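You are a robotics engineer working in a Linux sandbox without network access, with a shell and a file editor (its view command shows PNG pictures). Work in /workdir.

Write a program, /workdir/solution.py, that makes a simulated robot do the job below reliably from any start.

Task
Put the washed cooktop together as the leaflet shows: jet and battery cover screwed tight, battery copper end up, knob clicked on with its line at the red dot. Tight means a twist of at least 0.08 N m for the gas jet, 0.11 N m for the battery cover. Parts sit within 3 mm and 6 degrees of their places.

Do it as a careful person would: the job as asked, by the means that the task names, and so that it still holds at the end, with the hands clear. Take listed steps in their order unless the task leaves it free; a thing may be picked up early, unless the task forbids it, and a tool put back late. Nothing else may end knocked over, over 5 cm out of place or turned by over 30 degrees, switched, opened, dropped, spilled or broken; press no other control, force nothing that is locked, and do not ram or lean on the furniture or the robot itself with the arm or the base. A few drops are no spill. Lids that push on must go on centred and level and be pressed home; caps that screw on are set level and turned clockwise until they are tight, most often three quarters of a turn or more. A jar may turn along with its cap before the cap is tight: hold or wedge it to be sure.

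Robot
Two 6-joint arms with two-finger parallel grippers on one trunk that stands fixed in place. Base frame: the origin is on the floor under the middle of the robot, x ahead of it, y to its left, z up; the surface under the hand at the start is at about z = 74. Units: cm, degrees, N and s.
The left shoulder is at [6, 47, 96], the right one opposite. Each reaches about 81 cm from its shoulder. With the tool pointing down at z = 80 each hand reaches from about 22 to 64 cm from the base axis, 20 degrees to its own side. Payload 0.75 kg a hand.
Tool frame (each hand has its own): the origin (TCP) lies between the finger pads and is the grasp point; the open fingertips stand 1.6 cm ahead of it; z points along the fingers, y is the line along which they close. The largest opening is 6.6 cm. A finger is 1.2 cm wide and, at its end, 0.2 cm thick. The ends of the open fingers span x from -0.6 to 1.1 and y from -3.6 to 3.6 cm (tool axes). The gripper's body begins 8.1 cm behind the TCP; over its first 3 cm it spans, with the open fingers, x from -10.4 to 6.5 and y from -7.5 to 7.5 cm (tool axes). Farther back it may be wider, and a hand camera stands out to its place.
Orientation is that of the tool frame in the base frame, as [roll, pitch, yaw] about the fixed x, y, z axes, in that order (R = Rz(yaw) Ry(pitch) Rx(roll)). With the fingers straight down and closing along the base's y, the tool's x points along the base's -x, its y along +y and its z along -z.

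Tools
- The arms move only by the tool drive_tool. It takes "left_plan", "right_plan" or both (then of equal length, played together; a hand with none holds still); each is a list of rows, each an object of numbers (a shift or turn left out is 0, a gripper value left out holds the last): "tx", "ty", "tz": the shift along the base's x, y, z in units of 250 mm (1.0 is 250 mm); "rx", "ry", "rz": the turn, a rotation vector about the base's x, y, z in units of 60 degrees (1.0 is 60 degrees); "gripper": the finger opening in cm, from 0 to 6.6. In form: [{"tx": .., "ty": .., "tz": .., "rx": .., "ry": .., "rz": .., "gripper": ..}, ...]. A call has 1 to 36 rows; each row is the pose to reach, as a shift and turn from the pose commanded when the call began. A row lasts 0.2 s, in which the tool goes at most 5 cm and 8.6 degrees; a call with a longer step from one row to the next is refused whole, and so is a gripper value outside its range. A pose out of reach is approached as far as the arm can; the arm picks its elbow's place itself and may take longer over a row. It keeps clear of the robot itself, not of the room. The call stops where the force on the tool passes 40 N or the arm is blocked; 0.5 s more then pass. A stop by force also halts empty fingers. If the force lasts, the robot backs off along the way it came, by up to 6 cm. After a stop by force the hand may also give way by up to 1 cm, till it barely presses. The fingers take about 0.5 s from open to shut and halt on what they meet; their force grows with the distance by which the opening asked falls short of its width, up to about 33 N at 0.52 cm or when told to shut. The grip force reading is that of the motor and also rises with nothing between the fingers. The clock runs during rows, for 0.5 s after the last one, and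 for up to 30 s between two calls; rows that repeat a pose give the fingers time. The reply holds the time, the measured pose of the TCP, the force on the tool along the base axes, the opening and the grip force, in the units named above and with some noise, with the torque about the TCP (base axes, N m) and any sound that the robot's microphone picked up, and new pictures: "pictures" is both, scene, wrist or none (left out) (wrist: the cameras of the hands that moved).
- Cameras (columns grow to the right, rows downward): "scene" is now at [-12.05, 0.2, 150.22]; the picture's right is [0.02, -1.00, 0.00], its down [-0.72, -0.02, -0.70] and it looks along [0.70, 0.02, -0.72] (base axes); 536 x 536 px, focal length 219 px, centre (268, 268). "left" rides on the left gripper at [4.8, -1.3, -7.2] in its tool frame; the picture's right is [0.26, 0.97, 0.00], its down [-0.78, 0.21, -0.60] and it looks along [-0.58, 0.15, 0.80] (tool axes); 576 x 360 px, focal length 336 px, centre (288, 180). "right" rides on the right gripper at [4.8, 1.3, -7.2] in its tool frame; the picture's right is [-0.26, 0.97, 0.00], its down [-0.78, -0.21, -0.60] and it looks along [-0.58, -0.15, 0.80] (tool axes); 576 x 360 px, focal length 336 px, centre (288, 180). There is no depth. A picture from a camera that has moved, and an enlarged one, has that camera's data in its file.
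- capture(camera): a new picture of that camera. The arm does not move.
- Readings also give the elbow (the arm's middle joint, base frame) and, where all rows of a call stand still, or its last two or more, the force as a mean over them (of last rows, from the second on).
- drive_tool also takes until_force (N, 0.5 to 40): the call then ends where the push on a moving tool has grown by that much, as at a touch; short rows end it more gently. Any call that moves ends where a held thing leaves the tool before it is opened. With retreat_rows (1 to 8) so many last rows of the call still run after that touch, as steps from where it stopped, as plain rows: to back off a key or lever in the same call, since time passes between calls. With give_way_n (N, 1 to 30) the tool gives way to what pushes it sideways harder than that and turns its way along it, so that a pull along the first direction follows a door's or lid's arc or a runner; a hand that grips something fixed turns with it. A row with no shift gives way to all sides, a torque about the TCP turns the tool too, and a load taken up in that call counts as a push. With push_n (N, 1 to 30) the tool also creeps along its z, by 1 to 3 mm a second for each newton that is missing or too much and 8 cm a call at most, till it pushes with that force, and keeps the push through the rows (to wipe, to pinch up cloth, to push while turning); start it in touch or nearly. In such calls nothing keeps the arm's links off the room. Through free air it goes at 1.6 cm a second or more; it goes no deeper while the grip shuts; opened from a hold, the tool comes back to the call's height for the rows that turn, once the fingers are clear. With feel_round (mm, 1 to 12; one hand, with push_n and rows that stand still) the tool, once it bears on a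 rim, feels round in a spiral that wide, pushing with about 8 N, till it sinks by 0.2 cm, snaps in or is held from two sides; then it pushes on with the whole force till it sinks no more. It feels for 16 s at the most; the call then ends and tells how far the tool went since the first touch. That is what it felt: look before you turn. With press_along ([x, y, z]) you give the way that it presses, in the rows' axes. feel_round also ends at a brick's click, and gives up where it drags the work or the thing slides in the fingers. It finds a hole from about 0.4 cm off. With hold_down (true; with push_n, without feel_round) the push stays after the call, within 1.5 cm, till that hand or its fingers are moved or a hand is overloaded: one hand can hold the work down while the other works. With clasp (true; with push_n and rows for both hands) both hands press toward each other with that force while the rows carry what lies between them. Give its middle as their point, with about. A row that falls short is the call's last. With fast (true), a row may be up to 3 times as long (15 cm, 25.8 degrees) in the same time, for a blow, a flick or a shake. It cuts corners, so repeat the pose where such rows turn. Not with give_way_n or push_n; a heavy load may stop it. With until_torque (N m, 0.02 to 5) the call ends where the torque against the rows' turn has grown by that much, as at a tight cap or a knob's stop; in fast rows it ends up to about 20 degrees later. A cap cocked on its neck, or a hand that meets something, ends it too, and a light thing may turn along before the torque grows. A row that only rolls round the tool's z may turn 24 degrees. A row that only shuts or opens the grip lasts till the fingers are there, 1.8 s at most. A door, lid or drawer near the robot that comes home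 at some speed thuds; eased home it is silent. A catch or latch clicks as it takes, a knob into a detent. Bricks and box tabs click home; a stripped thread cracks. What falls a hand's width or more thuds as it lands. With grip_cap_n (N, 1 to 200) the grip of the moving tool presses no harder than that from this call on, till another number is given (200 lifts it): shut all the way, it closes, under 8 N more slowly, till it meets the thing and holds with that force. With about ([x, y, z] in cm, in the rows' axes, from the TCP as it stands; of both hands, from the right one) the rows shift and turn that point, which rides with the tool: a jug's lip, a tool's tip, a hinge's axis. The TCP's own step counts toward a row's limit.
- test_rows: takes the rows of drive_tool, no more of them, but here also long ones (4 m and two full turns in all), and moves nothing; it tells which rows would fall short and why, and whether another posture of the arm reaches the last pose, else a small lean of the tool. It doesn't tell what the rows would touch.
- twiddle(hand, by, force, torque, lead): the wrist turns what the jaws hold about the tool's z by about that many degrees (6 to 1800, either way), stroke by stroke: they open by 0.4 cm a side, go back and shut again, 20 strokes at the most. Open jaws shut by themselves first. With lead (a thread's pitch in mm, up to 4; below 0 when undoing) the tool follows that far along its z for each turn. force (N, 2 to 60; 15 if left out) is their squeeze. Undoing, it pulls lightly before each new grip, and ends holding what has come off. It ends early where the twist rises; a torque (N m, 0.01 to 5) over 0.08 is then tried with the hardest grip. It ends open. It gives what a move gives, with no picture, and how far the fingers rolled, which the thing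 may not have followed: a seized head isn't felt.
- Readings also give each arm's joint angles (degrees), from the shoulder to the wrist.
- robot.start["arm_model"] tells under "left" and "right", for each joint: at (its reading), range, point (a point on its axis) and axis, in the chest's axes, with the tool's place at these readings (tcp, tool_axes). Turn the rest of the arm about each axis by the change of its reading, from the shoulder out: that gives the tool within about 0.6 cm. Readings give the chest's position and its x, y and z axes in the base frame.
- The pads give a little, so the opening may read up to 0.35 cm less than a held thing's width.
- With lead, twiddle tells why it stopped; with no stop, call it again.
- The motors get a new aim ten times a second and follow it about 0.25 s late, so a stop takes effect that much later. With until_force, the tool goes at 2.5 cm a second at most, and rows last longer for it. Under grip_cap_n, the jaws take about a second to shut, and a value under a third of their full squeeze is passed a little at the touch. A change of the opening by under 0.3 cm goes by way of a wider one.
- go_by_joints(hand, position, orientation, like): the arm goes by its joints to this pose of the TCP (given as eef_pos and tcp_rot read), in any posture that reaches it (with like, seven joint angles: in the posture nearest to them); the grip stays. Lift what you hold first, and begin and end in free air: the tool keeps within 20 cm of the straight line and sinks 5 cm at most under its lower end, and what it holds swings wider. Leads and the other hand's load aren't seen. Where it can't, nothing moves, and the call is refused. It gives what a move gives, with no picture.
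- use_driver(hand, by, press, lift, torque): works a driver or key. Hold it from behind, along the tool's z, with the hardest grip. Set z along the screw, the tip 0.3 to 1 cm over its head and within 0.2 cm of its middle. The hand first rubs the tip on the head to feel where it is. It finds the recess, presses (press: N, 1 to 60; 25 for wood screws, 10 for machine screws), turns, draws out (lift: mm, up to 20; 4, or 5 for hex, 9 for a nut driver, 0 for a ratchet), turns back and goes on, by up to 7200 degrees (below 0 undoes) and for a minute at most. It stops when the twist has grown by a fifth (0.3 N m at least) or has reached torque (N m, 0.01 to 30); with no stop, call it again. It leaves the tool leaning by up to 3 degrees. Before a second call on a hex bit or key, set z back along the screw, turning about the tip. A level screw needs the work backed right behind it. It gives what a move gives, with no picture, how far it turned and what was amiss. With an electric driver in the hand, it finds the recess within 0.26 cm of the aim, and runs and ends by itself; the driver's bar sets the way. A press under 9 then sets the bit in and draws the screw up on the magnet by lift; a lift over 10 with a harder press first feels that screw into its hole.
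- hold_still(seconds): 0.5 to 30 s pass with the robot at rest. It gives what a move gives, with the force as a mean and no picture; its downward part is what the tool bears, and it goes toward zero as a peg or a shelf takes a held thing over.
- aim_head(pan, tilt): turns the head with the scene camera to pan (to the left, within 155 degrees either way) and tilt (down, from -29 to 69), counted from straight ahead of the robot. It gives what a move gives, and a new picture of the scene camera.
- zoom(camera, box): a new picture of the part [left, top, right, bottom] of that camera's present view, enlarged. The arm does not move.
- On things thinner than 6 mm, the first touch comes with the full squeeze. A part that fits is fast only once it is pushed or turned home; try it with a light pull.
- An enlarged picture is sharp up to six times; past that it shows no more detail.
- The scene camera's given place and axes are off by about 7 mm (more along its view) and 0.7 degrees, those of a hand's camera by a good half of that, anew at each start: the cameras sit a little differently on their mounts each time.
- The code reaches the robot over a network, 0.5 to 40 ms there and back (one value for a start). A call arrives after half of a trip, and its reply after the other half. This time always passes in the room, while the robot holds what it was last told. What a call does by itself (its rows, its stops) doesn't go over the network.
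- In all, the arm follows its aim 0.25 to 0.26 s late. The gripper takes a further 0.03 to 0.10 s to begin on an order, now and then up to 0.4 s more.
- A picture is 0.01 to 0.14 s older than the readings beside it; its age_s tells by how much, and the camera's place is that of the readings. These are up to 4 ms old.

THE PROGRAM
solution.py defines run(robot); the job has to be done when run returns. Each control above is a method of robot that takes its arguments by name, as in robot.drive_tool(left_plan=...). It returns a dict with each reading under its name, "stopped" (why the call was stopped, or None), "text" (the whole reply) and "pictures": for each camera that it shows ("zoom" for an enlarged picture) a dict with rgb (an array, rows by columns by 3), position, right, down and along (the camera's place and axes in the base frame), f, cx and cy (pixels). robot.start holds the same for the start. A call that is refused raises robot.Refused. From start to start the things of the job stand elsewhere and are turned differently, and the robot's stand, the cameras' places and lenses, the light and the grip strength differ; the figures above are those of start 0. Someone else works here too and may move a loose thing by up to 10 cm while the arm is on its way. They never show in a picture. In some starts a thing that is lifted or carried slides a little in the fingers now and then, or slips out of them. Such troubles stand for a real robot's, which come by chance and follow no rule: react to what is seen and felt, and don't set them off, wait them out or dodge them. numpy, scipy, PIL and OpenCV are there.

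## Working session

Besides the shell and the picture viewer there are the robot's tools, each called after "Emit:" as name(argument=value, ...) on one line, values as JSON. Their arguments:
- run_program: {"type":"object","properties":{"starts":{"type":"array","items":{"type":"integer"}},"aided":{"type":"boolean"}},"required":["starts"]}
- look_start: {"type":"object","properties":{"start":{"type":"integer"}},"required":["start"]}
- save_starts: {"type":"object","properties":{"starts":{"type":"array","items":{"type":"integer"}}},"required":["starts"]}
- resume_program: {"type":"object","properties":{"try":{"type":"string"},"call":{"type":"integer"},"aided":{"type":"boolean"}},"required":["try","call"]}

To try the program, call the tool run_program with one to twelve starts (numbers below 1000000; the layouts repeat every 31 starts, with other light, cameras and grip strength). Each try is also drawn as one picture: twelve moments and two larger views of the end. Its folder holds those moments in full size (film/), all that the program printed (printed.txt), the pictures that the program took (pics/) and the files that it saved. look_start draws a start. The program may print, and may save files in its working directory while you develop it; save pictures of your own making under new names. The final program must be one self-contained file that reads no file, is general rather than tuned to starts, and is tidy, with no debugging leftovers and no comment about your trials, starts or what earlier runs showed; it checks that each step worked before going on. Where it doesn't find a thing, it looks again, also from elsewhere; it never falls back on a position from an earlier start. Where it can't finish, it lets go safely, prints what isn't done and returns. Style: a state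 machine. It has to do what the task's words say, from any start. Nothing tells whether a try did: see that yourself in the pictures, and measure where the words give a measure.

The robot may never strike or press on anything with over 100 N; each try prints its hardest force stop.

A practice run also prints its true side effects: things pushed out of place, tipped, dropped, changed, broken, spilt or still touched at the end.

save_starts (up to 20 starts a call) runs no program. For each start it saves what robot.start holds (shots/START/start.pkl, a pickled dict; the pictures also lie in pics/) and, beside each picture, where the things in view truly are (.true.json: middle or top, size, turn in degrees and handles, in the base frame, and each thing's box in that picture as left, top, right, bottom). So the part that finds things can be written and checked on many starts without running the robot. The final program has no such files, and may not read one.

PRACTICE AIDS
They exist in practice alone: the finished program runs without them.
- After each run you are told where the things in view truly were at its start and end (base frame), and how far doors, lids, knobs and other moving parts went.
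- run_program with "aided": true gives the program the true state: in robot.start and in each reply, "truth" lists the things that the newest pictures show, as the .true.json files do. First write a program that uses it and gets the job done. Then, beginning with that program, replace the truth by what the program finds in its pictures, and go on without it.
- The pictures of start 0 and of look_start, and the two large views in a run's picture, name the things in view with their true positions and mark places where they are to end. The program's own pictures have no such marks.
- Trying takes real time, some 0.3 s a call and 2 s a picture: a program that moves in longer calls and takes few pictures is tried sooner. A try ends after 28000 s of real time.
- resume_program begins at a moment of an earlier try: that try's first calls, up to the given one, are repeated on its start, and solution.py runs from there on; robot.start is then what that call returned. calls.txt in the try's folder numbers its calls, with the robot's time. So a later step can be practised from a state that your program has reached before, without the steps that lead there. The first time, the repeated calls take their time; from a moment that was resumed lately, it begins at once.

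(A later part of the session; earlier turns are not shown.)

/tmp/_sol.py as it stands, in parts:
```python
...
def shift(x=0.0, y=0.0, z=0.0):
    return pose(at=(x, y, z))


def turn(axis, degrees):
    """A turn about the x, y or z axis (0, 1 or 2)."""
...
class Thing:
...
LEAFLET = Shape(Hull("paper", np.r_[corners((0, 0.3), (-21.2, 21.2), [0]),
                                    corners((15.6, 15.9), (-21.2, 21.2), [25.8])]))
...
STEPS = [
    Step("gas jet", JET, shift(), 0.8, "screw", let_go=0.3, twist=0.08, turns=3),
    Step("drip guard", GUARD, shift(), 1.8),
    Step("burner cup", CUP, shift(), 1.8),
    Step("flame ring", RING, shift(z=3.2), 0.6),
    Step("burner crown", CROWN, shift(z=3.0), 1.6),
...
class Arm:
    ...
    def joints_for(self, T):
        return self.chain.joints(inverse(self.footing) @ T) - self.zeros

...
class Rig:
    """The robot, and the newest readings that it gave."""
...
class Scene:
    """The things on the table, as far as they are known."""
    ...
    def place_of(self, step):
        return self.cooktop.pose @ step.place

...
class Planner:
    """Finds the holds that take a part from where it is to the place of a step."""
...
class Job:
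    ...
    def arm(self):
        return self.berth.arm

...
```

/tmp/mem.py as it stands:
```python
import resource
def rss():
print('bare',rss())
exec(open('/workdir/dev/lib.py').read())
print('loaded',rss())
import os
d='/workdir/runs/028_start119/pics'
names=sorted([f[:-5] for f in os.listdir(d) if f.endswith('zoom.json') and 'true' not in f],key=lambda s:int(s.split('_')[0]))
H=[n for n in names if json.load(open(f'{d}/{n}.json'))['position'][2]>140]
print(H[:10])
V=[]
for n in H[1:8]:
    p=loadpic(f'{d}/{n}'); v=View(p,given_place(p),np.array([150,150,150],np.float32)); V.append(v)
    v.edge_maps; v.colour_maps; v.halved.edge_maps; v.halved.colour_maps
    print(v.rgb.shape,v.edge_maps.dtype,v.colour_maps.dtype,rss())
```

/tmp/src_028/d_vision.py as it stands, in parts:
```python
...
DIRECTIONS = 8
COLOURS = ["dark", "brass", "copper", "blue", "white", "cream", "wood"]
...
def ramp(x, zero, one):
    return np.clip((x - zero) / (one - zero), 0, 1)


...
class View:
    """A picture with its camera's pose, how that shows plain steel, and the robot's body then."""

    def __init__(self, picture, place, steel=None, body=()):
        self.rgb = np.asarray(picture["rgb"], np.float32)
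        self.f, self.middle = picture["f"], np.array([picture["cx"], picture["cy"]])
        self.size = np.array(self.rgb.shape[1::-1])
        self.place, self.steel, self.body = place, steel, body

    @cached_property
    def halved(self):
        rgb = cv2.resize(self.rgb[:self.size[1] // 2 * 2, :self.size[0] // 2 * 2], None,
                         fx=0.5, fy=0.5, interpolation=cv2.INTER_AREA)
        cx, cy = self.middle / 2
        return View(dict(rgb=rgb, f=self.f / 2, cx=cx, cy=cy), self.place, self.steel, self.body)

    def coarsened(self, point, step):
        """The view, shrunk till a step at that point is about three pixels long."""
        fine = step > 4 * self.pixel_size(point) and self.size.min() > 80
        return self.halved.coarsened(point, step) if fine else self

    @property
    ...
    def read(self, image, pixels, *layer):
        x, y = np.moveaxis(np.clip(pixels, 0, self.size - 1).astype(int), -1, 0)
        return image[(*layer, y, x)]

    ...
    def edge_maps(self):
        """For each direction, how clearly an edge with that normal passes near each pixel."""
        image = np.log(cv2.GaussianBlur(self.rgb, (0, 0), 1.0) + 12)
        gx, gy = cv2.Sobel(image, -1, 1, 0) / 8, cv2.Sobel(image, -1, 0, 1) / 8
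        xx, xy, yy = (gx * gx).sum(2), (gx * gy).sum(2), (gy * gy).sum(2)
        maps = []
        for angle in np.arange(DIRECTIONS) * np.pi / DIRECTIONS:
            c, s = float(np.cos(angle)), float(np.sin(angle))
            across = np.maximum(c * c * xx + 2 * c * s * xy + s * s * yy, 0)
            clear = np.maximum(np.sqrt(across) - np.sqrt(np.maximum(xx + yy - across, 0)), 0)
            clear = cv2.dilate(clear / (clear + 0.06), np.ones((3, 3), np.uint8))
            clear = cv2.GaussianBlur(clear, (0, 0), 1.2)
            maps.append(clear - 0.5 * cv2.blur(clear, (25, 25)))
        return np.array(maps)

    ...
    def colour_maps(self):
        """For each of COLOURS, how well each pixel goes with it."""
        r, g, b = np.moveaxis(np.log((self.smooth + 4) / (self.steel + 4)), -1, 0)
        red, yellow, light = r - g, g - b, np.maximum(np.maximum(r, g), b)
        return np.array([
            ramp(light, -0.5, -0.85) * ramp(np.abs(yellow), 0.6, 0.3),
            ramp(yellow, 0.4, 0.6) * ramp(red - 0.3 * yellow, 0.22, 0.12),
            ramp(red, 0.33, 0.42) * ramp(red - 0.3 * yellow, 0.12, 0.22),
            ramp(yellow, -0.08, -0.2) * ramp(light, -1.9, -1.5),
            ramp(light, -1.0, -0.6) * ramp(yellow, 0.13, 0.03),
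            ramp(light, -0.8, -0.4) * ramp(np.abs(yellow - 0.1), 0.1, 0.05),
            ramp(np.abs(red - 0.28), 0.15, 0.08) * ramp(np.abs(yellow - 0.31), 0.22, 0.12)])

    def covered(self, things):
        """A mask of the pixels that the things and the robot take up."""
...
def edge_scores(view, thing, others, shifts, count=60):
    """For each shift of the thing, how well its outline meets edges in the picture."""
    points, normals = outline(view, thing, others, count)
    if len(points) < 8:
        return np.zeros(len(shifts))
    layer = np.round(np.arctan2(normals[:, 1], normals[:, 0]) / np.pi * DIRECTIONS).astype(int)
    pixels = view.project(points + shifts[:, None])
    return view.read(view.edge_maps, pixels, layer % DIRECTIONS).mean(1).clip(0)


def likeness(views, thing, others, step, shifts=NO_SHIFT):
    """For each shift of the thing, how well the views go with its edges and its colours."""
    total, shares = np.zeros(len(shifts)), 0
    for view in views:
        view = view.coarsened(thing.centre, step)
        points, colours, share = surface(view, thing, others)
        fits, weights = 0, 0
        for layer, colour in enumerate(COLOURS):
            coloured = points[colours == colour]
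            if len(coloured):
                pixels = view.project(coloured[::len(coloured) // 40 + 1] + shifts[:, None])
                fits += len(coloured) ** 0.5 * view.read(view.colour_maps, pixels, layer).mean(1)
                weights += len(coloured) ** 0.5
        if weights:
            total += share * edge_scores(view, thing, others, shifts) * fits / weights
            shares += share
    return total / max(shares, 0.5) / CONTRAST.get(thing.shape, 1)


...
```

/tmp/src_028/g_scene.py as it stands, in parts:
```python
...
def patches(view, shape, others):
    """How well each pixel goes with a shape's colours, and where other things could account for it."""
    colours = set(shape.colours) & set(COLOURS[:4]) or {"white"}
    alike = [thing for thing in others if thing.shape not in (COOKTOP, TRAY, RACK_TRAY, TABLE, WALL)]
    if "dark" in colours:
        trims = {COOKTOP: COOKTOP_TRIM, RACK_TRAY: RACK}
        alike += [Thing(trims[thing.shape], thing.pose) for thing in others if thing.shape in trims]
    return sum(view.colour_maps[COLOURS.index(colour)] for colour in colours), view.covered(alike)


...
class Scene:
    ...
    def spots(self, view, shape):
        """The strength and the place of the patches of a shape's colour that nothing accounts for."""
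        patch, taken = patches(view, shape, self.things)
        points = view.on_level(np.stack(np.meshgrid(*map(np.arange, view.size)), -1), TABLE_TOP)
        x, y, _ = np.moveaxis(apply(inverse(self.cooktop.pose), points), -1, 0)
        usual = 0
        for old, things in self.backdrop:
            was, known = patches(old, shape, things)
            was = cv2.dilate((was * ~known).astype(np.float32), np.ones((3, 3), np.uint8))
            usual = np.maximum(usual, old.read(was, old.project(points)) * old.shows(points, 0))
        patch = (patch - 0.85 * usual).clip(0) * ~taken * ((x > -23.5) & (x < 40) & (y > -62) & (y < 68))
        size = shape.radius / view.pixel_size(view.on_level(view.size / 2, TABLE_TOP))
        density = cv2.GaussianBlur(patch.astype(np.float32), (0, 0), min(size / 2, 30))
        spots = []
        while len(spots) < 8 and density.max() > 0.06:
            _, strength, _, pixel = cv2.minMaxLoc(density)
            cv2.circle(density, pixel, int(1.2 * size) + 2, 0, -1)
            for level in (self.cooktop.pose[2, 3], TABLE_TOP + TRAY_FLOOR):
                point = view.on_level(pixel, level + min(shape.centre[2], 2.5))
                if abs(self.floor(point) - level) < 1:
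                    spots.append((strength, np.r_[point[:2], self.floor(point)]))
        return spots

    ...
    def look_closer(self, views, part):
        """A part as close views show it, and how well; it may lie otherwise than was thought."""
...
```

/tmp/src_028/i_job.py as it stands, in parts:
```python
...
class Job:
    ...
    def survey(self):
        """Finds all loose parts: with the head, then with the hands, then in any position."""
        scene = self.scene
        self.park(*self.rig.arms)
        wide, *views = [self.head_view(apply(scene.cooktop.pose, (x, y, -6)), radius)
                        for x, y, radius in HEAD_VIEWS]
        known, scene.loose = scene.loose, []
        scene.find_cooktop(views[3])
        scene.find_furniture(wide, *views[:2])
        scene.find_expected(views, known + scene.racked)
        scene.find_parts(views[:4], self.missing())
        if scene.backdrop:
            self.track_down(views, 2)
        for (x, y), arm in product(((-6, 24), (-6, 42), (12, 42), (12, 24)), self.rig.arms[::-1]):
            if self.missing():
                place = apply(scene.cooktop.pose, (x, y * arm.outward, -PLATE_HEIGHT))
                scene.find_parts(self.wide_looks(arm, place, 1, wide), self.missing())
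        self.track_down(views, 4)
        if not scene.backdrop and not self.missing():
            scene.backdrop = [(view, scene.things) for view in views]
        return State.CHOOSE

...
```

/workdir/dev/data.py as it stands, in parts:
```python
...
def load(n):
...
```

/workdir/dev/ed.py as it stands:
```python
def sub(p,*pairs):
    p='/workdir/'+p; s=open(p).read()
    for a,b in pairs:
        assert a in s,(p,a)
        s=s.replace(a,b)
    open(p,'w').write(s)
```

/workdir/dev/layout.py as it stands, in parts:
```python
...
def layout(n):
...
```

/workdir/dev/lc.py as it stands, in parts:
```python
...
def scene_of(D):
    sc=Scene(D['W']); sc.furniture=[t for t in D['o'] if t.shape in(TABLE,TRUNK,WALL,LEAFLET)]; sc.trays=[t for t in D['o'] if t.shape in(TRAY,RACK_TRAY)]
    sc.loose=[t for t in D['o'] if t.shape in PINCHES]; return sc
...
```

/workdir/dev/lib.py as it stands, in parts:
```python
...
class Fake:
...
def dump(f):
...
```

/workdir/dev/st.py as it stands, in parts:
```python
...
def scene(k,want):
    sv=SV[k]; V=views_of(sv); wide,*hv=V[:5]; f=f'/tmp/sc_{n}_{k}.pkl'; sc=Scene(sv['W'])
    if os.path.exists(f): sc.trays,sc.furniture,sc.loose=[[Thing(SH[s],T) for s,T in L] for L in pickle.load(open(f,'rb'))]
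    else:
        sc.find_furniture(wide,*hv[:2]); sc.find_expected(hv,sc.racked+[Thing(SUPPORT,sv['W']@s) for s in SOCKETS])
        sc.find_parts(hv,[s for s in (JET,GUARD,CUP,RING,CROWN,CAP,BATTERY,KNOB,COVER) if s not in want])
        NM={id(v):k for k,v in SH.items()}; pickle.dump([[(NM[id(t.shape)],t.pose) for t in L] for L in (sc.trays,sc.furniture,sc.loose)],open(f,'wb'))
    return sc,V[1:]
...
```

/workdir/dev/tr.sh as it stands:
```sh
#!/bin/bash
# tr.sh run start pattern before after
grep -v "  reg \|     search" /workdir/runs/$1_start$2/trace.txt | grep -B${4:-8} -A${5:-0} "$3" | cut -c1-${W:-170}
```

```bash
cd /workdir; dev/tr.sh 028 120 "does not go in" 36 30 | cut -c1-200; echo =====; cat runs/028_start121/printed.txt;  dev/tr.sh 028 121 "TROUBLE" 36 30 | cut -c1-200
```

```text
 531.5 PICK drip guard q2=93 left str0 pinch0 lean13 az-49 cost0.0
 540.3   snap o008_pick_guard.jpg score 0.51 moved [-0.08 -0.03 -0.01  0.07 -0.11 -0.  ] at [58.91 37.34 75.21] tilt 0.52
 541.4    push [ 0.04 -0.01 -0.48  0.1  -0.1  -0.25] h -1.51 F [-2  0  4] lag [0.8  0.41]
 542.3    push [ 0.04 -0.02 -0.48 -0.25 -0.01  0.01] h -1.89 F [0 0 4] lag [0.84 0.45]
 543.2    push [-0.07 -0.02 -0.49 -0.07  0.4  -0.37] h -2.15 F [0 0 5] lag [1.11 0.43]
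 544.2    push [-0.1  -0.04 -0.49 -0.4   0.7   0.09] h -2.68 F [0 0 3] lag [1.13 0.22]
 545.1    push [ 0.02  0.02 -0.49 -0.18  0.6  -0.27] h -3.15 F [2 0 4] lag [1.18 0.11]
 546.0    push [ 0.04  0.02 -0.29 -0.28  0.81 -0.09] h -3.43 F [-5  0  3] lag [ 1.24 -0.29]
 546.9    push [ 0.06  0.   -0.28 -0.38  0.82 -0.1 ] h -3.74 F [-8  0  4] lag [ 1.08 -0.22]
 547.8    push [ 0.06  0.   -0.28 -0.35  0.66 -0.1 ] h -4.0 F [-6  0  5] lag [ 1.07 -0.22]
 548.7    push [-0.    0.05 -0.3  -0.1   0.88 -0.11] h -4.3 F [-8  0  5] lag [ 1.03 -0.22]
 548.7   advance left 0.06 dt 8.4
 551.6   grip left 0 -> 0.34 33.3 
 553.7 CARRY drip guard
 560.8 ALIGN drip guard q2=48 left str0 pinch0 lean14 az-61 cost0.6
 568.2   snap o009_align_guard.jpg score 0.6 moved [ 0.27  0.35  0.01 -1.26  0.08  0.  ] at [54.51 -1.13 84.64] tilt 1.2
 568.2   misplacement [0.37 2.99 1.2 ]
 570.9   settle left [ 0.01  0.06  0.02 -0.52 -0.53  0.05] dt 2.7
 570.9 INSERT drip guard
 571.8    push [-0.   -0.04 -0.3   0.37  0.37  0.  ] h 2.16 F [0 1 3] lag [0.99 0.22]
 572.7    push [-0.01 -0.05  0.    0.17  0.39 -0.43] h 2.07 F [-3  3  3] lag [0.85 0.39]
 573.6    push [ 0.06  0.03  0.    0.24  0.28 -0.22] h 1.85 F [0 1 2] lag [0.7  0.29]
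 574.5    push [0.18 0.08 0.   0.28 0.09 0.12] h 1.93 F [0 0 2] lag [0.7  0.33]
 575.4    push [-0.06  0.05  0.    0.36  0.52 -0.02] h 2.11 F [-14  13  -1] lag [ 0.58 -0.22]
 576.3    push [-0.    0.08 -0.2   0.34  0.27 -0.  ] h 1.4 F [-12  11   0] lag [0.8  0.22]
 577.2    push [ 0.01 -0.14 -0.3  -0.19  0.05 -0.24] h 1.41 F [-1  0  2] lag [1.08 0.22]
 578.1    push [-0.02  0.06 -0.2   0.3   0.34  0.03] h 1.14 F [-9  8  0] lag [0.86 0.51]
 579.0    push [-0.01  0.04 -0.3   0.21  0.22  0.1 ] h 0.81 F [ 2 -2  3] lag [1.07 0.22]
 579.9    push [-0.07 -0.1  -0.3  -0.02  0.32 -0.2 ] h 0.68 F [ 1 -1  3] lag [1.29 0.22]
 580.8    push [-0.05 -0.07 -0.2   0.17  0.26 -0.28] h 0.53 F [-8  8  2] lag [1.24 0.44]
 581.7    push [ 0.02  0.01 -0.2   0.23  0.15 -0.07] h 0.53 F [ 1 -2  4] lag [1.38 0.4 ]
 582.6    push [-0.    0.09 -0.2   0.39  0.32  0.06] h 0.47 F [-13  12   4] lag [1.35 0.66]
 586.2    circle 0.15 h 0.5
 589.7    circle 0.25 h 0.47
 593.2    circle 0.35 h 0.49
 593.2   advance left 0.39 dt 22.3
 593.2 TROUBLE the drip guard does not go in
 593.2 RECOVER drip guard
 595.3 CARRY drip guard
 602.6 ALIGN drip guard q2=46 left str0 pinch0 lean12 az-58 cost1.4
 610.4   snap o010_align_guard.jpg score 0.62 moved [-0.29 -0.2   0.2  -0.72 -0.2  -0.  ] at [53.96 -1.45 84.6 ] tilt 0.43
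 610.4   misplacement [0.31 2.95 0.43]
 614.8   settle left [-0.02  0.08 -0.14 -0.4  -0.36  0.13] dt 4.4
 614.8 INSERT drip guard
 615.7    push [ 0.02 -0.05 -0.3   0.28  0.25  0.  ] h 2.29 F [-2  2  1] lag [1.08 0.22]
 616.6    push [ 0.01 -0.04 -0.2   0.34  0.29 -0.01] h 2.16 F [-3  3  2] lag [1.2  0.22]
 617.5    push [-0.   -0.03 -0.2   0.24  0.46 -0.09] h 1.89 F [-11  10   0] lag [1.07 0.38]
 618.4    push [ 0.07  0.03  0.    0.24  0.3  -0.09] h 1.77 F [-15  14   0] lag [0.64 1.01]
 619.3    push [ 0.01  0.08 -0.3   0.28  0.24 -0.08] h 1.39 F [-13  11  -1] lag [0.97 0.47]
 620.2    push [ 0.05  0.03 -0.3   0.15  0.35  0.24] h 1.33 F [ 2 -2  3] lag [1.2  0.34]
 621.1    push [-0.02  0.06 -0.2   0.3   0.5   0.02] h 1.0 F [-13  11  -1] lag [1.15 0.29]
 622.0    push [ 0.04 -0.02 -0.3   0.12  0.23 -0.2 ] h 0.9 F [ 3 -3  4] lag [1.3  0.29]
 622.9    push [-0.02  0.02 -0.2   0.26  0.4  -0.21] h 0.57 F [-7  7  1] lag [1.2 0.3]
 623.9    push [ 0.05 -0.   -0.3   0.08  0.32  0.13] h 0.5 F [ 2 -1  3] lag [1.46 0.22]
 624.8    push [-0.02  0.01 -0.2   0.23  0.47 -0.09] h 0.16 F [-8  7  2] lag [1.35 0.22]
 625.7    push [-0.01 -0.04 -0.09  0.17  0.27 -0.31] h 0.0 F [-10  10   2] lag [1.27 0.3 ]
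 625.7   advance left -0.1 dt 10.9
 625.7 CHECK drip guard
 627.5   grip left 1.3 -> 1.33 0.2 
 629.4   snap o011_check_guard.jpg score 0.59 moved [ 0.01 -0.03 -0.05  0.11 -0.22  0.  ] at [54.23 -1.41 81.6 ] tilt 0.35
 629.4   misplacement [ 0.04 -0.05  0.35]
 629.4 CHOOSE burner cup
 643.9   snap o012_closer_cup.jpg score 0.62 moved [-0.23  0.04 -0.02 -0.09  0.72  0.  ] at [39.72 19.21 76.28] tilt 0.73
 643.9 PICK burner cup q2=87 left str0 pinch0 lean42 az-137 cost0.5
 651.8   snap o013_pick_cup.jpg score 0.69 moved [ 0.07 -0.1   0.01  0.15 -0.24 -0.  ] at [39.78 19.1  76.29] tilt 0.48
 653.8    push [-0.1   0.   -0.31  0.04 -0.1  -0.04] h -1.17 F [12 -5 -6] lag [-1.    0.43]
 654.7    push [-0.15  0.03 -0.28 -0.25  0.4  -0.07] h -1.23 F [10 -4 -4] lag [-1.01  0.98]
=====
insert: the pan support 1 does not go in
 981.7   snap o028_pick_support.jpg score 0.68 moved [ 0.02 -0.01  0.01 -0.24  0.25 -0.37] at [ 39.08 -24.83  78.64] tilt 0.69
 982.9    push [ 0.07 -0.02 -0.26  0.16  0.2  -0.48] h 3.89 F [12 15 -6] lag [-0.82  0.39]
 983.8    push [ 0.01  0.01 -0.3  -0.47  0.19 -0.14] h 3.63 F [11 14 -5] lag [-1.    0.68]
 984.8    push [-0.    0.01 -0.3  -0.47  0.19 -0.13] h 3.34 F [11 14 -5] lag [-0.91  0.63]
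 985.7    push [-0.06  0.01 -0.3  -0.74  0.27 -0.18] h 3.03 F [10 13 -6] lag [-1.01  0.72]
 986.6    push [ 0.02  0.   -0.18 -0.7   0.03 -0.18] h 2.87 F [10 14 -6] lag [-0.8   0.35]
 987.6    push [-0.01  0.01 -0.19 -0.82  0.25 -0.45] h 2.72 F [11 14 -5] lag [-0.81  0.41]
 988.5    push [ 0.01  0.01 -0.19 -0.82  0.25 -0.45] h 2.5 F [10 13 -6] lag [-0.98  0.63]
 989.5    push [-0.03 -0.01 -0.16 -0.82  0.26 -0.44] h 2.36 F [10 14 -5] lag [-0.87  0.46]
 990.4    push [ 0.03  0.01 -0.18 -0.81  0.26 -0.44] h 2.16 F [10 12 -5] lag [-1.    0.63]
 990.4   advance left -0.02 dt 8.7
 991.6   grip right 0 -> 0.95 22.3 
 994.3 CARRY pan support 1
1002.2 ALIGN pan support 1 q2=37 right str0 pinch3 lean54 az0 cost2.7
1010.2   snap o029_align_support.jpg score 0.67 moved [ 0.08  0.07 -0.02  0.47  0.25 -0.34] at [61.53 -1.1  87.72] tilt 1.15
1010.2   misplacement [0.06 2.67 1.24]
1015.7   settle right [ 0.    0.02  0.   -0.37 -0.15 -0.4 ] dt 5.5
1015.7 INSERT pan support 1
1016.6    push [-0.   -0.01 -0.3   0.26  0.1   0.28] h 2.4 F [-2 -2  1] lag [0.99 0.48]
1017.6    push [-0.03 -0.1  -0.2   0.17 -0.1  -0.05] h 2.06 F [-12 -15   0] lag [1.02 0.45]
1018.5    push [ 0.13 -0.01  0.    0.11 -0.59  0.24] h 1.9 F [6 9 0] lag [1.02 0.22]
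1019.5    push [-0.04 -0.1   0.   -0.   -0.23 -0.06] h 1.9 F [-1 -1  0] lag [0.87 0.5 ]
1020.4    push [-0.03  0.1   0.    0.29 -0.18  0.34] h 1.95 F [3 2 1] lag [1.   0.35]
1021.4    push [ 0.    0.06  0.    0.29 -0.18  0.27] h 2.03 F [-14 -18   0] lag [0.84 0.75]
1022.3    push [-0.03  0.01 -0.3   0.29 -0.11  0.2 ] h 1.53 F [10 12  2] lag [1.12 0.22]
1023.2    push [-0.01 -0.03 -0.3   0.16 -0.24 -0.03] h 1.55 F [-15 -20   0] lag [1.23 0.64]
1024.2    push [-0.01 -0.05 -0.2  -0.17 -0.43  0.14] h 1.6 F [2 5 3] lag [1.22 0.99]
1027.7    circle 0.15 h 0.91
1028.7    push [ 0.09  0.14 -0.3   0.18 -0.8   0.37] h 0.97 F [4 4 3] lag [1.1  0.76]
1029.6    push [ 0.01  0.02 -0.2   0.12 -0.38  0.19] h 0.97 F [-4 -5  2] lag [1.3  0.62]
1033.2    circle 0.25 h 1.2
1036.7    circle 0.35 h 0.84
1037.7    push [-0.2   0.02 -0.3  -0.25 -0.43  0.31] h 0.82 F [ 1 -1  0] lag [1.13 0.22]
1038.6    push [-0.18  0.05 -0.2  -0.09 -0.36  0.19] h 0.81 F [6 6 2] lag [1.2  0.24]
1039.5    push [-0.18  0.07 -0.2   0.04 -0.23  0.22] h 0.71 F [2 0 0] lag [1.18 0.42]
1039.5   advance left 0.61 dt 23.8
1039.5 TROUBLE the pan support 1 does not go in
1039.5 RECOVER pan support 1
1041.7 CARRY pan support 1
1050.9 ALIGN pan support 1 q2=38 right str0 pinch3 lean54 az0 cost3.3
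1059.0   snap o030_align_support.jpg score 0.67 moved [-0.22 -0.   -0.13 -0.02  1.6   0.02] at [61.33 -1.06 88.52] tilt 1.34
1059.0   misplacement [0.24 3.47 1.36]
1062.8   settle right [-0.06  0.   -0.08 -0.1   0.13  0.34] dt 3.8
1062.8 INSERT pan support 1
1063.8    push [ 0.04 -0.   -0.3   0.07 -0.09 -0.24] h 1.92 F [1 2 1] lag [0.95 0.22]
1064.9    push [ 0.06  0.09  0.   -0.05 -0.29 -0.13] h 2.03 F [-11 -14   1] lag [0.8  0.88]
1065.9    push [-0.06  0.11  0.    0.19 -0.09 -0.2 ] h 2.01 F [-12 -18   0] lag [0.84 0.74]
1066.8    push [-0.08  0.1   0.    0.07 -0.02 -0.16] h 1.71 F [-5 -8 -1] lag [0.74 0.39]
1067.8    push [ 0.02  0.14 -0.3   0.12 -0.03  0.11] h 1.56 F [-2  0  1] lag [1.09 0.22]
1068.7    push [ 0.01  0.01 -0.3  -0.4  -0.27 -0.08] h 1.56 F [4 8 2] lag [1.24 0.25]
1069.6    push [-0.02 -0.01 -0.2  -0.16 -0.07 -0.29] h 1.55 F [2 7 2] lag [1.33 0.38]
1070.6    push [-0.02 -0.01 -0.2  -0.12 -0.08 -0.3 ] h 1.56 F [4 6 4] lag [1.47 0.36]
1074.1    circle 0.15 h 0.72
1075.1    push [ 0.1   0.08 -0.3   0.21 -0.51 -0.27] h 0.7 F [2 4 2] lag [1.06 0.58]
1076.0    push [ 0.07  0.04 -0.2   0.02 -0.43 -0.28] h 0.59 F [-4 -4  2] lag [1.26 0.35]
1077.0    push [ 0.01 -0.02 -0.2  -0.25 -0.35 -0.33] h 0.42 F [3 5 3] lag [1.32 0.26]
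1077.9    push [-0.01 -0.04 -0.3  -0.37 -0.27 -0.29] h 0.15 F [-2 -4  2] lag [1.25 0.27]
1077.9   advance left 0.05 dt 15.1
1077.9 CHECK pan support 1
1080.0   grip right 2.1 -> 2.04 0.1 
1081.9   snap o031_check_support.jpg score 0.7 moved [-0.   -0.1  -0.14 -0.55 -2.06 -0.49] at [61.35 -1.08 84.93] tilt 1.87
1081.9   misplacement [0.05 0.01 1.87]
1081.9 CHOOSE pan support 2
1109.9   snap o032_closer_support.jpg score 0.69 moved [ 0.1  -0.01  0.08 -0.58 -1.12  0.2 ] at [ 39.16 -37.84  78.65] tilt 1.16
1109.9   cpu 9.34
1109.9 PICK pan support 2 q2=101 right str0 pinch3 lean54 az-88 cost1.5
1114.7   snap o033_pick_support.jpg score 0.74 moved [-0.08  0.02 -0.02  0.45  0.86 -0.37] at [ 39.15 -37.86  78.65] tilt 0.19
```

```bash
cd /workdir; dev/tr.sh 028 116 "hand_over\|HAND_OVER" 0 0 | cut -c1-160; grep -n "left the tool" runs/028_start116/trace.txt | cut -c1-100; awk '/HAND_OVER/{p=NR} /TROUBLE the right arm/{print p, NR}' runs/028_start116/trace.txt; cat src/*.py | awk '{l=length($0); if(l>100)a++; if(l>105)b++; if(l>110)c++; if(l>m)m=l} END{print a,b,c,m}'
```

```text
1176.0 HAND_OVER pan support 3
--
1221.7 HAND_OVER pan support 3
1240.5   snap o051_hand_over_support.jpg score 0.43 moved [ 0.25  0.33 -0.65  0.92 -0.86  0.26] at [40.97 -0.41 96.64] tilt 17.64
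1240.5   snap o052_hand_over_support.jpg score 0.59 moved [ 0.36  6.65 -0.98 47.56 -0.88 10.06] at [41.11 -0.27 96.  ] tilt 17.24
244: 659.4   STOP stopped in row 8 (left hand): the held thing left the tool; the commanded pose is 
245: 659.4 TROUBLE the left arm was stopped: stopped in row 8 (left hand): the held thing left the t
532:1177.3   STOP stopped in row 1 (right hand): the held thing left the tool; the commanded pose is
533:1177.3 TROUBLE the right arm was stopped: stopped in row 1 (right hand): the held thing left the
531 533
70 14 2 113
```

View /workdir/runs/028_start116/film.png

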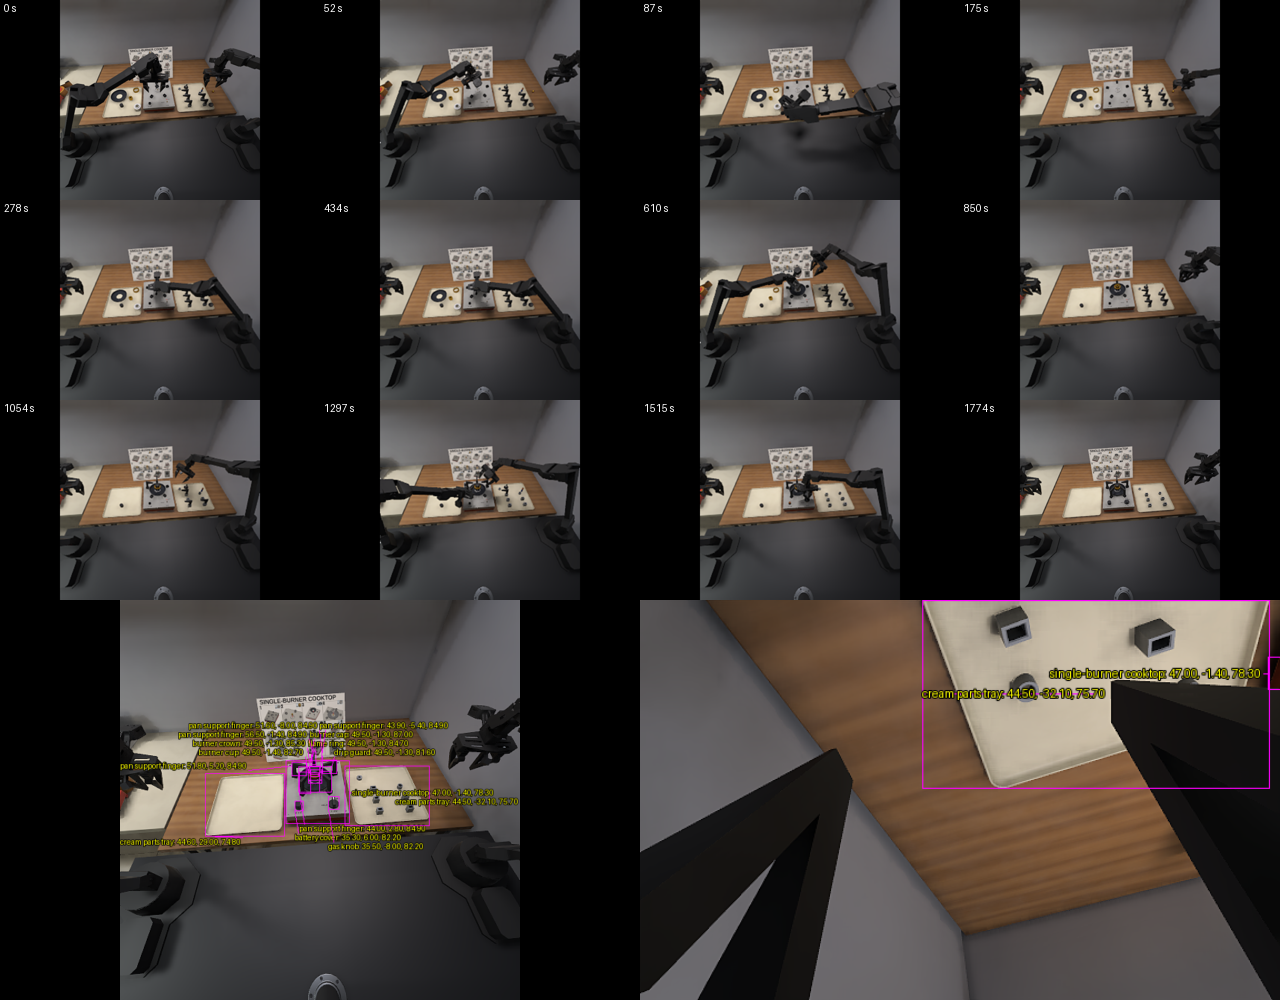

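```bash
cd /workdir; cat dev/ed.py; cat dev/lc.py | head -40; cat src/*.py | awk 'length($0)>105{print length($0)": "$0}'
```

```text
def sub(p,*pairs):
    p='/workdir/'+p; s=open(p).read()
    for a,b in pairs:
        assert a in s,(p,a)
        s=s.replace(a,b)
    open(p,'w').write(s)
# look_closer offline on dumps:  lc.py glob-of-run-dirs [only-low]
exec(open('/workdir/dev/lib.py').read())
import os
def scene_of(D):
    sc=Scene(D['W']); sc.furniture=[t for t in D['o'] if t.shape in(TABLE,TRUNK,WALL,LEAFLET)]; sc.trays=[t for t in D['o'] if t.shape in(TRAY,RACK_TRAY)]
    sc.loose=[t for t in D['o'] if t.shape in PINCHES]; return sc
def firsts(d):
    out=[];new=False
    for l in open(d+'/trace.txt'):
        if ' CHOOSE ' in l: new=True
        m=re.search(r'snap (o\d+_choose\w+).jpg score (\S+)',l)
        if m and new: out.append([m.group(1),float(m.group(2)),float(m.group(2))]); new=False
        elif m: out[-1][2]=max(out[-1][2],float(m.group(2)))
    return out
if __name__=='__main__':
  for d in sorted(glob.glob('/workdir/runs/'+sys.argv[1])):
    for name,s0,s1 in firsts(d):
        if s0>float(sys.argv[2]): continue
        D=dump(d+'/'+name+'.pkl'); sc=scene_of(D); t=time.time()
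        p,s=sc.look_closer(D['v'],D['g'][0])
        print(os.path.basename(d),name,'old',s0,s1,'new %.2f'%s,'tilt %.0f'%tilt(p.pose),'was %.0f'%tilt(D['t'].pose),'dpos',p.centre-D['t'].centre,'gap %.2f'%gaps_to(D['o'],p.probes,1).min(),'%.0fs'%(time.time()-t),flush=True)
106:         shares = self.areas / np.array([self.areas[self.colours == c].sum() for c in self.colours]) ** 0.4
109:                      *[block("grey", (-18.5, 11.5), (y - 0.05, y + 0.05), (-2.8, 0)) for y in (-12.5, 12.5)])
108:     near, far = (snap(views, [thing], others, limits, spread, frame, FINE) for limits in ((0, 0, 0), reach))
112:             cells = (places[:, None] + (probes - shape.centre) @ axes.transpose(0, 2, 1) - self.low) / self.cell
108:             fit = find_on_level(view, shape, on_table @ shift(-4, y), (12, 10), steps(15, 2.5), self.things)
107:         fit = find_on_level(wide, TABLE_EDGE, on_table @ shift(15, -66), (0, 12), steps(9, 1), self.things)
113:                 part, score = max((snap([view], [guess], others, (0.4, 0.4, 0), (.3, .3, .01, 1, 1, 2), step=0.3)
109:     places = [pose(at=MEETING_POINT) @ turn(1, angle) @ pose(facing) @ middle for angle in range(0, 360, 15)]
110:     pair = [replace(berth, tool=place @ T, away=-(place @ T)[:3, 2]) for berth, T in ((giver, a), (taker, b))]
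106:         return (screwing_berth if step.fastening == "screw" else best_berth)(candidates, self.space, rise)
106:         takers = [Berth(other, hold, 0, None, hold.pinch.cost) for hold in holds_on(self.step.shape)[::7]]
110:         for spot, rest in product(self.scene.free_spots(shape, arm.outward), firm if useful else shape.rests):
109: HEAD_VIEWS = [(5, 0, 70), (-4, 34, 28), (-7, -35, 24), (14, -34, 24), (0, 0, 26), (20, 36, 24), (-4, 58, 24)]
108:                 found = line_up(seen, self.scene.cooktop, 10 if len(colours) < 3 else 5, (3, 3, 3, 5, 5, 5))
```

```bash
cd /workdir; cat > /tmp/cmp.py <<'E'
exec(open('/workdir/dev/lc.py').read().split("if __name__")[0])
out=[];t=time.process_time()
for f in sorted(glob.glob('/workdir/runs/028_start12[14]/o*_closer_*.pkl')):
    D=dump(f); sc=scene_of(D); p,s=sc.look_closer(D['v'],D['g'][0]); out.append(np.r_[s,p.centre])
print('cpu',time.process_time()-t); np.save(sys.argv[1],out)
E
python3 /tmp/cmp.py /tmp/a.npy
cat > /tmp/e1.py <<'E'
exec(open('/workdir/dev/ed.py').read())
sub('src/d_vision.py',
('''        self.rgb = np.asarray(picture["rgb"], np.float32)
''','''        self.picture, self.rgb = picture, np.asarray(picture["rgb"])
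'''),
('''    @cached_property
    def halved(self):
        rgb = cv2.resize(self.rgb[:self.size[1] // 2 * 2, :self.size[0] // 2 * 2], None,
                         fx=0.5, fy=0.5, interpolation=cv2.INTER_AREA)
''','''    def lightened(self):
        """The same view without its maps, which take up much memory."""
        return View(self.picture, self.place, self.steel, self.body)

    @cached_property
    def halved(self):
        even = self.rgb[:self.size[1] // 2 * 2, :self.size[0] // 2 * 2].astype(np.float32)
        rgb = cv2.resize(even, None, fx=0.5, fy=0.5, interpolation=cv2.INTER_AREA)
'''),
('''    @cached_property
    def smooth(self):
        return cv2.GaussianBlur(self.rgb, (0, 0), 0.7)
''','''    def blurred(self, sigma):
        return cv2.GaussianBlur(self.rgb.astype(np.float32), (0, 0), sigma)

    @cached_property
    def smooth(self):
        return self.blurred(0.7)
'''),
('np.log(cv2.GaussianBlur(self.rgb, (0, 0), 1.0) + 12)','np.log(self.blurred(1.0) + 12)'),
('return np.array(maps)','return np.array(maps, np.float16)'),
('''ramp(np.abs(yellow - 0.31), 0.22, 0.12)])''','''ramp(np.abs(yellow - 0.31), 0.22, 0.12),
        ], np.float16)'''),
('layer % DIRECTIONS).mean(1).clip(0)','layer % DIRECTIONS).mean(1, float).clip(0)'),
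('view.read(view.colour_maps, pixels, layer).mean(1)','view.read(view.colour_maps, pixels, layer).mean(1, float)'),
)
sub('src/g_scene.py',
('''    return sum(view.colour_maps[COLOURS.index(colour)] for colour in colours), view.covered(alike)
''','''    layers = [COLOURS.index(colour) for colour in colours]
    return view.colour_maps[layers].sum(0, np.float32), view.covered(alike)
'''),
('cv2.dilate((was * ~known).astype(np.float32), np.ones','cv2.dilate(was * ~known, np.ones'),
)
sub('src/i_job.py',('scene.backdrop = [(view, scene.things) for view in views]','scene.backdrop = [(view.lightened(), scene.things) for view in views]'))
E
python3 /tmp/e1.py; python3 /tmp/cmp.py /tmp/b.npy; python3 -c "
import numpy as np; a=np.load('/tmp/a.npy'); b=np.load('/tmp/b.npy'); print(len(a),np.abs(a-b).max(0))"; python3 /tmp/mem.py
```

```text
cpu 32.685699921
cpu 32.116159146
29 [2.50482048e-05 0.00000000e+00 0.00000000e+00 0.00000000e+00]
bare (10, 10)
loaded (96, 96)
['004_zoom', '061_zoom', '062_zoom', '063_zoom', '064_zoom', '065_zoom', '066_zoom', '067_zoom', '093_zoom', '126_zoom']
(536, 536, 3) float16 float16 (123, 134)
(536, 536, 3) float16 float16 (142, 151)
(536, 536, 3) float16 float16 (155, 170)
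(536, 536, 3) float16 float16 (176, 185)
(536, 536, 3) float16 float16 (193, 202)
(536, 536, 3) float16 float16 (205, 219)
(536, 536, 3) float16 float16 (222, 236)
```

```bash
cd /workdir; cat > /tmp/rng.py <<'E'
import json,glob,numpy as np,collections
np.set_printoptions(precision=1,suppress=True,linewidth=200)
rows=[]
for n in range(31):
    f=sorted(glob.glob(f'/workdir/shots/{n}/pics/*scene.true.json'))[0]; T=json.load(open(f))
    if n==0: print(json.dumps(T)[:1500])
    rows.append(T)
E
python3 /tmp/rng.py; cat dev/layout.py; cat dev/p3.py
```

```text
{"time_s": 0.0, "things": [{"name": "single-burner cooktop", "centre": [43.1, -1.6, 78.3], "size": [25.0, 31.9, 8.6], "yaw": -91.0, "tilt": 0, "foot_top_z": [74.0, 82.6], "box": [235, 264, 304, 330]}, {"name": "drip guard", "centre": [45.6, 34.5, 75.2], "size": [14.4, 14.4, 1.7], "yaw": -90.0, "tilt": 0, "foot_top_z": [74.4, 76.1], "box": [170, 276, 204, 303]}, {"name": "burner cup", "centre": [30.0, 16.5, 76.3], "size": [5.8, 5.8, 3.8], "yaw": 104.0, "tilt": 0, "foot_top_z": [74.4, 78.2], "box": [214, 312, 230, 328]}, {"name": "flame ring", "centre": [40.2, 21.4, 75.1], "size": [5.8, 5.8, 1.4], "yaw": 156.0, "tilt": 0, "foot_top_z": [74.4, 75.8], "box": [207, 294, 222, 307]}, {"name": "burner crown", "centre": [27.9, 26.6, 75.9], "size": [3.4, 3.4, 3.0], "yaw": -22.0, "tilt": 0, "foot_top_z": [74.4, 77.4], "box": [189, 320, 200, 331]}, {"name": "burner cap", "centre": [47.6, -25.3, 75.4], "size": [3.8, 3.8, 1.8], "yaw": -48.0, "tilt": 25, "foot_top_z": [73.6, 77.2], "box": [319, 284, 328, 290]}, {"name": "pan support finger", "centre": [29.1, -25.1, 78.6], "size": [6.2, 1.0, 8.4], "yaw": -90.0, "tilt": 1, "foot_top_z": [74.3, 82.8], "box": [326, 314, 344, 325]}, {"name": "pan support finger", "centre": [35.1, -25.2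, 78.6], "size": [6.2, 1.0, 8.4], "yaw": -90.0, "tilt": 1, "foot_top_z": [74.3, 82.8], "box": [323, 301, 340, 311]}, {"name": "pan support finger", "centre": [41.1, -25.2, 78.6], "size": [6.2, 1.0, 8.4], "yaw": -90.0, "tilt": 1, "foot_top_z": [74.3, 82.8], "box": [
exec(open('/workdir/dev/data.py').read())
def layout(n):
    T={}
    for f in glob.glob(f'/workdir/shots/{n}/pics/*.true.json'):
        d=json.load(open(f)); d=d if isinstance(d,list) else d.get('things',d)
        for t in d:
            if 'centre' in t: T[(t['name'],round(t['centre'][0]),round(t['centre'][1]))]=t
    if n in RUNS:
        for t in pickle.load(open(RUNS[n],'rb')).get('truth',[]): T[(t['name'],round(t['centre'][0]),round(t['centre'][1]))]=t
    return list(T.values())
def true_scene(n):
    T=layout(n); c=[t for t in T if 'cooktop' in t['name']][0]
    W=shift(c['centre'][0],c['centre'][1],80.8)@turn(2,c['yaw']+90)@shift(2.55); sc=Scene(W)
    for t in sorted([t for t in T if 'tray' in t['name']],key=lambda t:-t['centre'][1]):
        sc.trays.append(Thing(RACK_TRAY if t['centre'][1]<0 else TRAY,shift(*t['centre'][:2],74)@turn(2,t['yaw']+90)))
    sc.furniture=[Thing(TABLE,shift(z=74)),Thing(WALL,shift(60,-63,74)),Thing(TRUNK,np.eye(4)),Thing(LEAFLET,shift(W[0,3]+17,W[1,3],74))]
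    for t,th in truth_things(dict(truth=T)):
        if th.shape is CAP and t['tilt']>20:
            th=Thing(CAP,shift(*t['centre'][:2],t['centre'][2]-1.0)@turn(2,t['yaw'])@CAP.rests[2])
        sc.loose.append(th)
    return sc
# which rests can be fetched: p3.py START shape-names...
exec(open('/workdir/dev/layout.py').read())
rig=Rig(Fake(0)); n=int(sys.argv[1])
def desc(b): return '%s%d l%d'%(b.arm.side[0],PINCHES[b.hold.shape].index(b.hold.pinch),180-tilt(b.tool))
for name in sys.argv[2:]:
    k=[i for i,s in enumerate(STEPS) if s.shape is SH[name]][0]; st=STEPS[k]; sc=true_scene(n)
    for s in STEPS[:k+1]:
        P=[p for p in sc.loose if p.shape is s.shape]
        if P: sc.loose.remove(P[0])
        if s is not st: sc.fitted.append(Thing(s.shape,sc.place_of(s)))
    pl=Planner(rig,sc,st)
    spots=[sc.free_spots(st.shape,side)[0] for side in (1,-1)]
    for rest in st.shape.rests:
        out=[]; t=time.time()
        for spot in spots:
            R=resting(st.shape,rest,spot)
            for p in R[1::8] or R:
                sc.loose.append(p); c,pick=pl.fetching(p); o='--'
                if pick:
                    pp=pl.placing(pick.arm,pick.hold)
                    if pp and pp.cost+pick.cost<c+.01: o='D'
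                    else:
                        m=pl.passing([pick]); o='HO' if m and m.cost<c+.01 else 'PUT'
                    o+=' %s %.1f'%(desc(pick),c)
                elif any(pl.picking(a,h,p) for a in rig.arms for h in holds_on(p.shape)): o='pick-only'
                out.append(o); sc.loose.remove(p)
        print(name,int(tilt(rest)),' | '.join(out),'%.0fs'%(time.time()-t),flush=True)
```

```bash
cd /workdir; cat > /tmp/rng.py <<'E'
import json,glob,numpy as np,collections
np.set_printoptions(precision=1,suppress=True,linewidth=200)
R=collections.defaultdict(list)
for n in range(31):
    f=sorted(glob.glob(f'/workdir/shots/{n}/pics/*scene.true.json'))[0]; T=json.load(open(f))['things']
    c=[t for t in T if 'cooktop' in t['name']]
    if not c: print(n,'no cooktop'); continue
    c=c[0]; a=np.radians(c['yaw']+90); M=np.array([[np.cos(a),np.sin(a)],[-np.sin(a),np.cos(a)]]); b=np.array(c['centre'][:2])+2.55*M[0]
    R['burner'].append([*b,c['yaw']+90])
    for t in T:
        if t is c: continue
        p=M@(np.array(t['centre'][:2])-b); k=t['name']+(' L' if p[1]>0 else ' R')
        R[k].append([*p,t['yaw']-c['yaw']])
for k,v in R.items(): v=np.array(v); print('%-28s n%3d'%(k,len(v)),v.min(0),v.max(0))
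print(np.sort(np.array(R['burner'])[:,0])); print(np.sort(np.array(R['burner'])[:,1]));print(np.sort(np.array(R['burner'])[:,2]))
E
python3 /tmp/rng.py
```

```text
burner                       n 31 [44.2 -6.3 -2. ] [55.3 -0.9  2. ]
drip guard L                 n 31 [ -5.9  33.3 -84. ] [  8.7  42.  253. ]
burner cup L                 n 31 [-19.4  17.9 -88. ] [  8.9  52.5 268. ]
flame ring L                 n 31 [-18.5  18.3 -79. ] [  9.5  53.  265. ]
burner crown L               n 31 [-20.   17.1 -72. ] [  6.8  49.9 258. ]
burner cap R                 n 31 [-16.2 -52.4 -89. ] [ 27.4 -16.8 265. ]
pan support finger R         n155 [-17.4 -39.5  -2. ] [  1.7 -22.6   6. ]
igniter battery R            n 29 [-17.2 -51.5 -75. ] [ 11.  -32.9 246. ]
gas jet R                    n 27 [-10.1 -52.1 -81. ] [ 24.8 -34.4 268. ]
battery cover L              n 31 [-20.6  21.3 -87. ] [  2.4  51.  261. ]
gas knob R                   n 31 [ -0.6 -37.2 -89. ] [ 22.6 -24.3 244. ]
cream parts tray R           n 28 [ -6.8 -32.4  -2. ] [  0.6 -29.9   6. ]
cream parts tray L           n  7 [-5.  30.5 -8. ] [-0.4 34.6  6. ]
[44.2 44.6 44.6 44.6 44.6 45.3 45.5 45.6 47.  48.  48.  48.1 48.8 49.6 49.6 50.  50.6 51.7 52.6 52.9 53.  53.  54.2 54.2 54.6 54.6 54.6 54.8 55.1 55.2 55.3]
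[-6.3 -6.1 -2.1 -2.  -2.  -2.  -1.9 -1.8 -1.6 -1.6 -1.5 -1.5 -1.5 -1.5 -1.5 -1.5 -1.5 -1.5 -1.5 -1.5 -1.5 -1.5 -1.4 -1.3 -1.3 -1.2 -1.1 -1.1 -1.  -1.  -0.9]
[-2. -2. -2. -2. -1. -1. -1. -1. -1.  0.  0.  0.  0.  0.  0.  0.  0.  0.  0.  0.  0.  1.  1.  1.  1.  1.  1.  2.  2.  2.  2.]
```

```bash
cd /workdir; cat > /tmp/reach.py <<'E'
exec(open('/workdir/dev/layout.py').read())
rig=Rig(Fake(0))
for x,y,yaw in [(55.5,-1.5,0),(56.5,-1.5,2),(55.5,-7,-2),(55.5,4,3),(43,-7,0),(43,4,0)]:
    sc=Scene(shift(x,y,80.8)@turn(2,yaw)); sc.furniture+=[Thing(LEAFLET,shift(x+17,y,74))]; out=[]
    for st in STEPS:
        try: e=Planner(rig,sc,st).endings; out.append('%s%.1f(q%d,n%d)'%(e[0].arm.side[0],e[0].cost,e[0].arm.joints_for(e[0].tool)[2],len(e)))
        except Trouble: out.append('--')
        sc.fitted.append(Thing(st.shape,sc.place_of(st)))
    print(x,y,yaw,*out,flush=True)
E
time python3 /tmp/reach.py
```

```text
55.5 -1.5 0 r2.0(q51,n17) r0.4(q68,n68) r0.3(q66,n24) r0.3(q66,n32) r0.4(q66,n31) r0.3(q65,n71) r2.4(q45,n7) l0.5(q69,n24) r0.4(q76,n19) l0.1(q77,n91) r0.1(q84,n80) l0.0(q84,n55) r0.1(q78,n197) l0.9(q73,n87)
56.5 -1.5 2 r2.1(q53,n13) r0.4(q65,n68) r0.4(q63,n20) r0.3(q63,n28) r0.4(q63,n30) r0.4(q62,n68) r2.5(q43,n6) l0.5(q66,n21) r0.4(q73,n17) l0.2(q81,n106) r0.1(q82,n56) l0.1(q88,n55) r0.1(q77,n158) l0.9(q69,n88)
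55.5 -7 -2 r1.5(q61,n19) r0.2(q70,n54) r0.2(q73,n19) r0.2(q73,n29) r0.2(q72,n30) r0.2(q72,n66) r1.3(q51,n20) l0.7(q58,n34) r0.5(q87,n86) l0.3(q69,n91) r0.1(q82,n71) l0.1(q85,n61) r0.1(q86,n149) l1.1(q60,n95)
55.5 4 3 l1.7(q62,n16) l0.3(q65,n67) l0.3(q65,n22) l0.3(q66,n29) l0.3(q63,n32) l0.3(q72,n72) l1.9(q49,n12) l0.4(q82,n70) r0.5(q61,n26) l0.1(q83,n96) r0.2(q78,n78) l0.0(q89,n52) r0.2(q74,n214) l0.8(q83,n76)
43 -7 0 r0.9(q68,n42) r0.0(q87,n70) r0.0(q83,n34) r0.0(q82,n42) r0.1(q82,n43) r0.1(q88,n94) r0.4(q67,n97) r0.3(q69,n213) r0.2(q76,n231) l0.1(q79,n280) r0.0(q90,n125) l0.0(q84,n54) r0.0(q101,n105) l0.8(q77,n76)
43 4 0 l1.0(q64,n52) l0.0(q85,n70) l0.1(q83,n37) l0.1(q82,n45) l0.1(q82,n45) l0.1(q81,n98) l0.6(q57,n103) l0.2(q72,n234) r0.4(q63,n199) l0.0(q89,n169) r0.1(q81,n244) l0.0(q99,n47) r0.1(q81,n188) l0.8(q106,n67)
real	3m43.116s
user	3m40.116s
sys	0m0.084s
```

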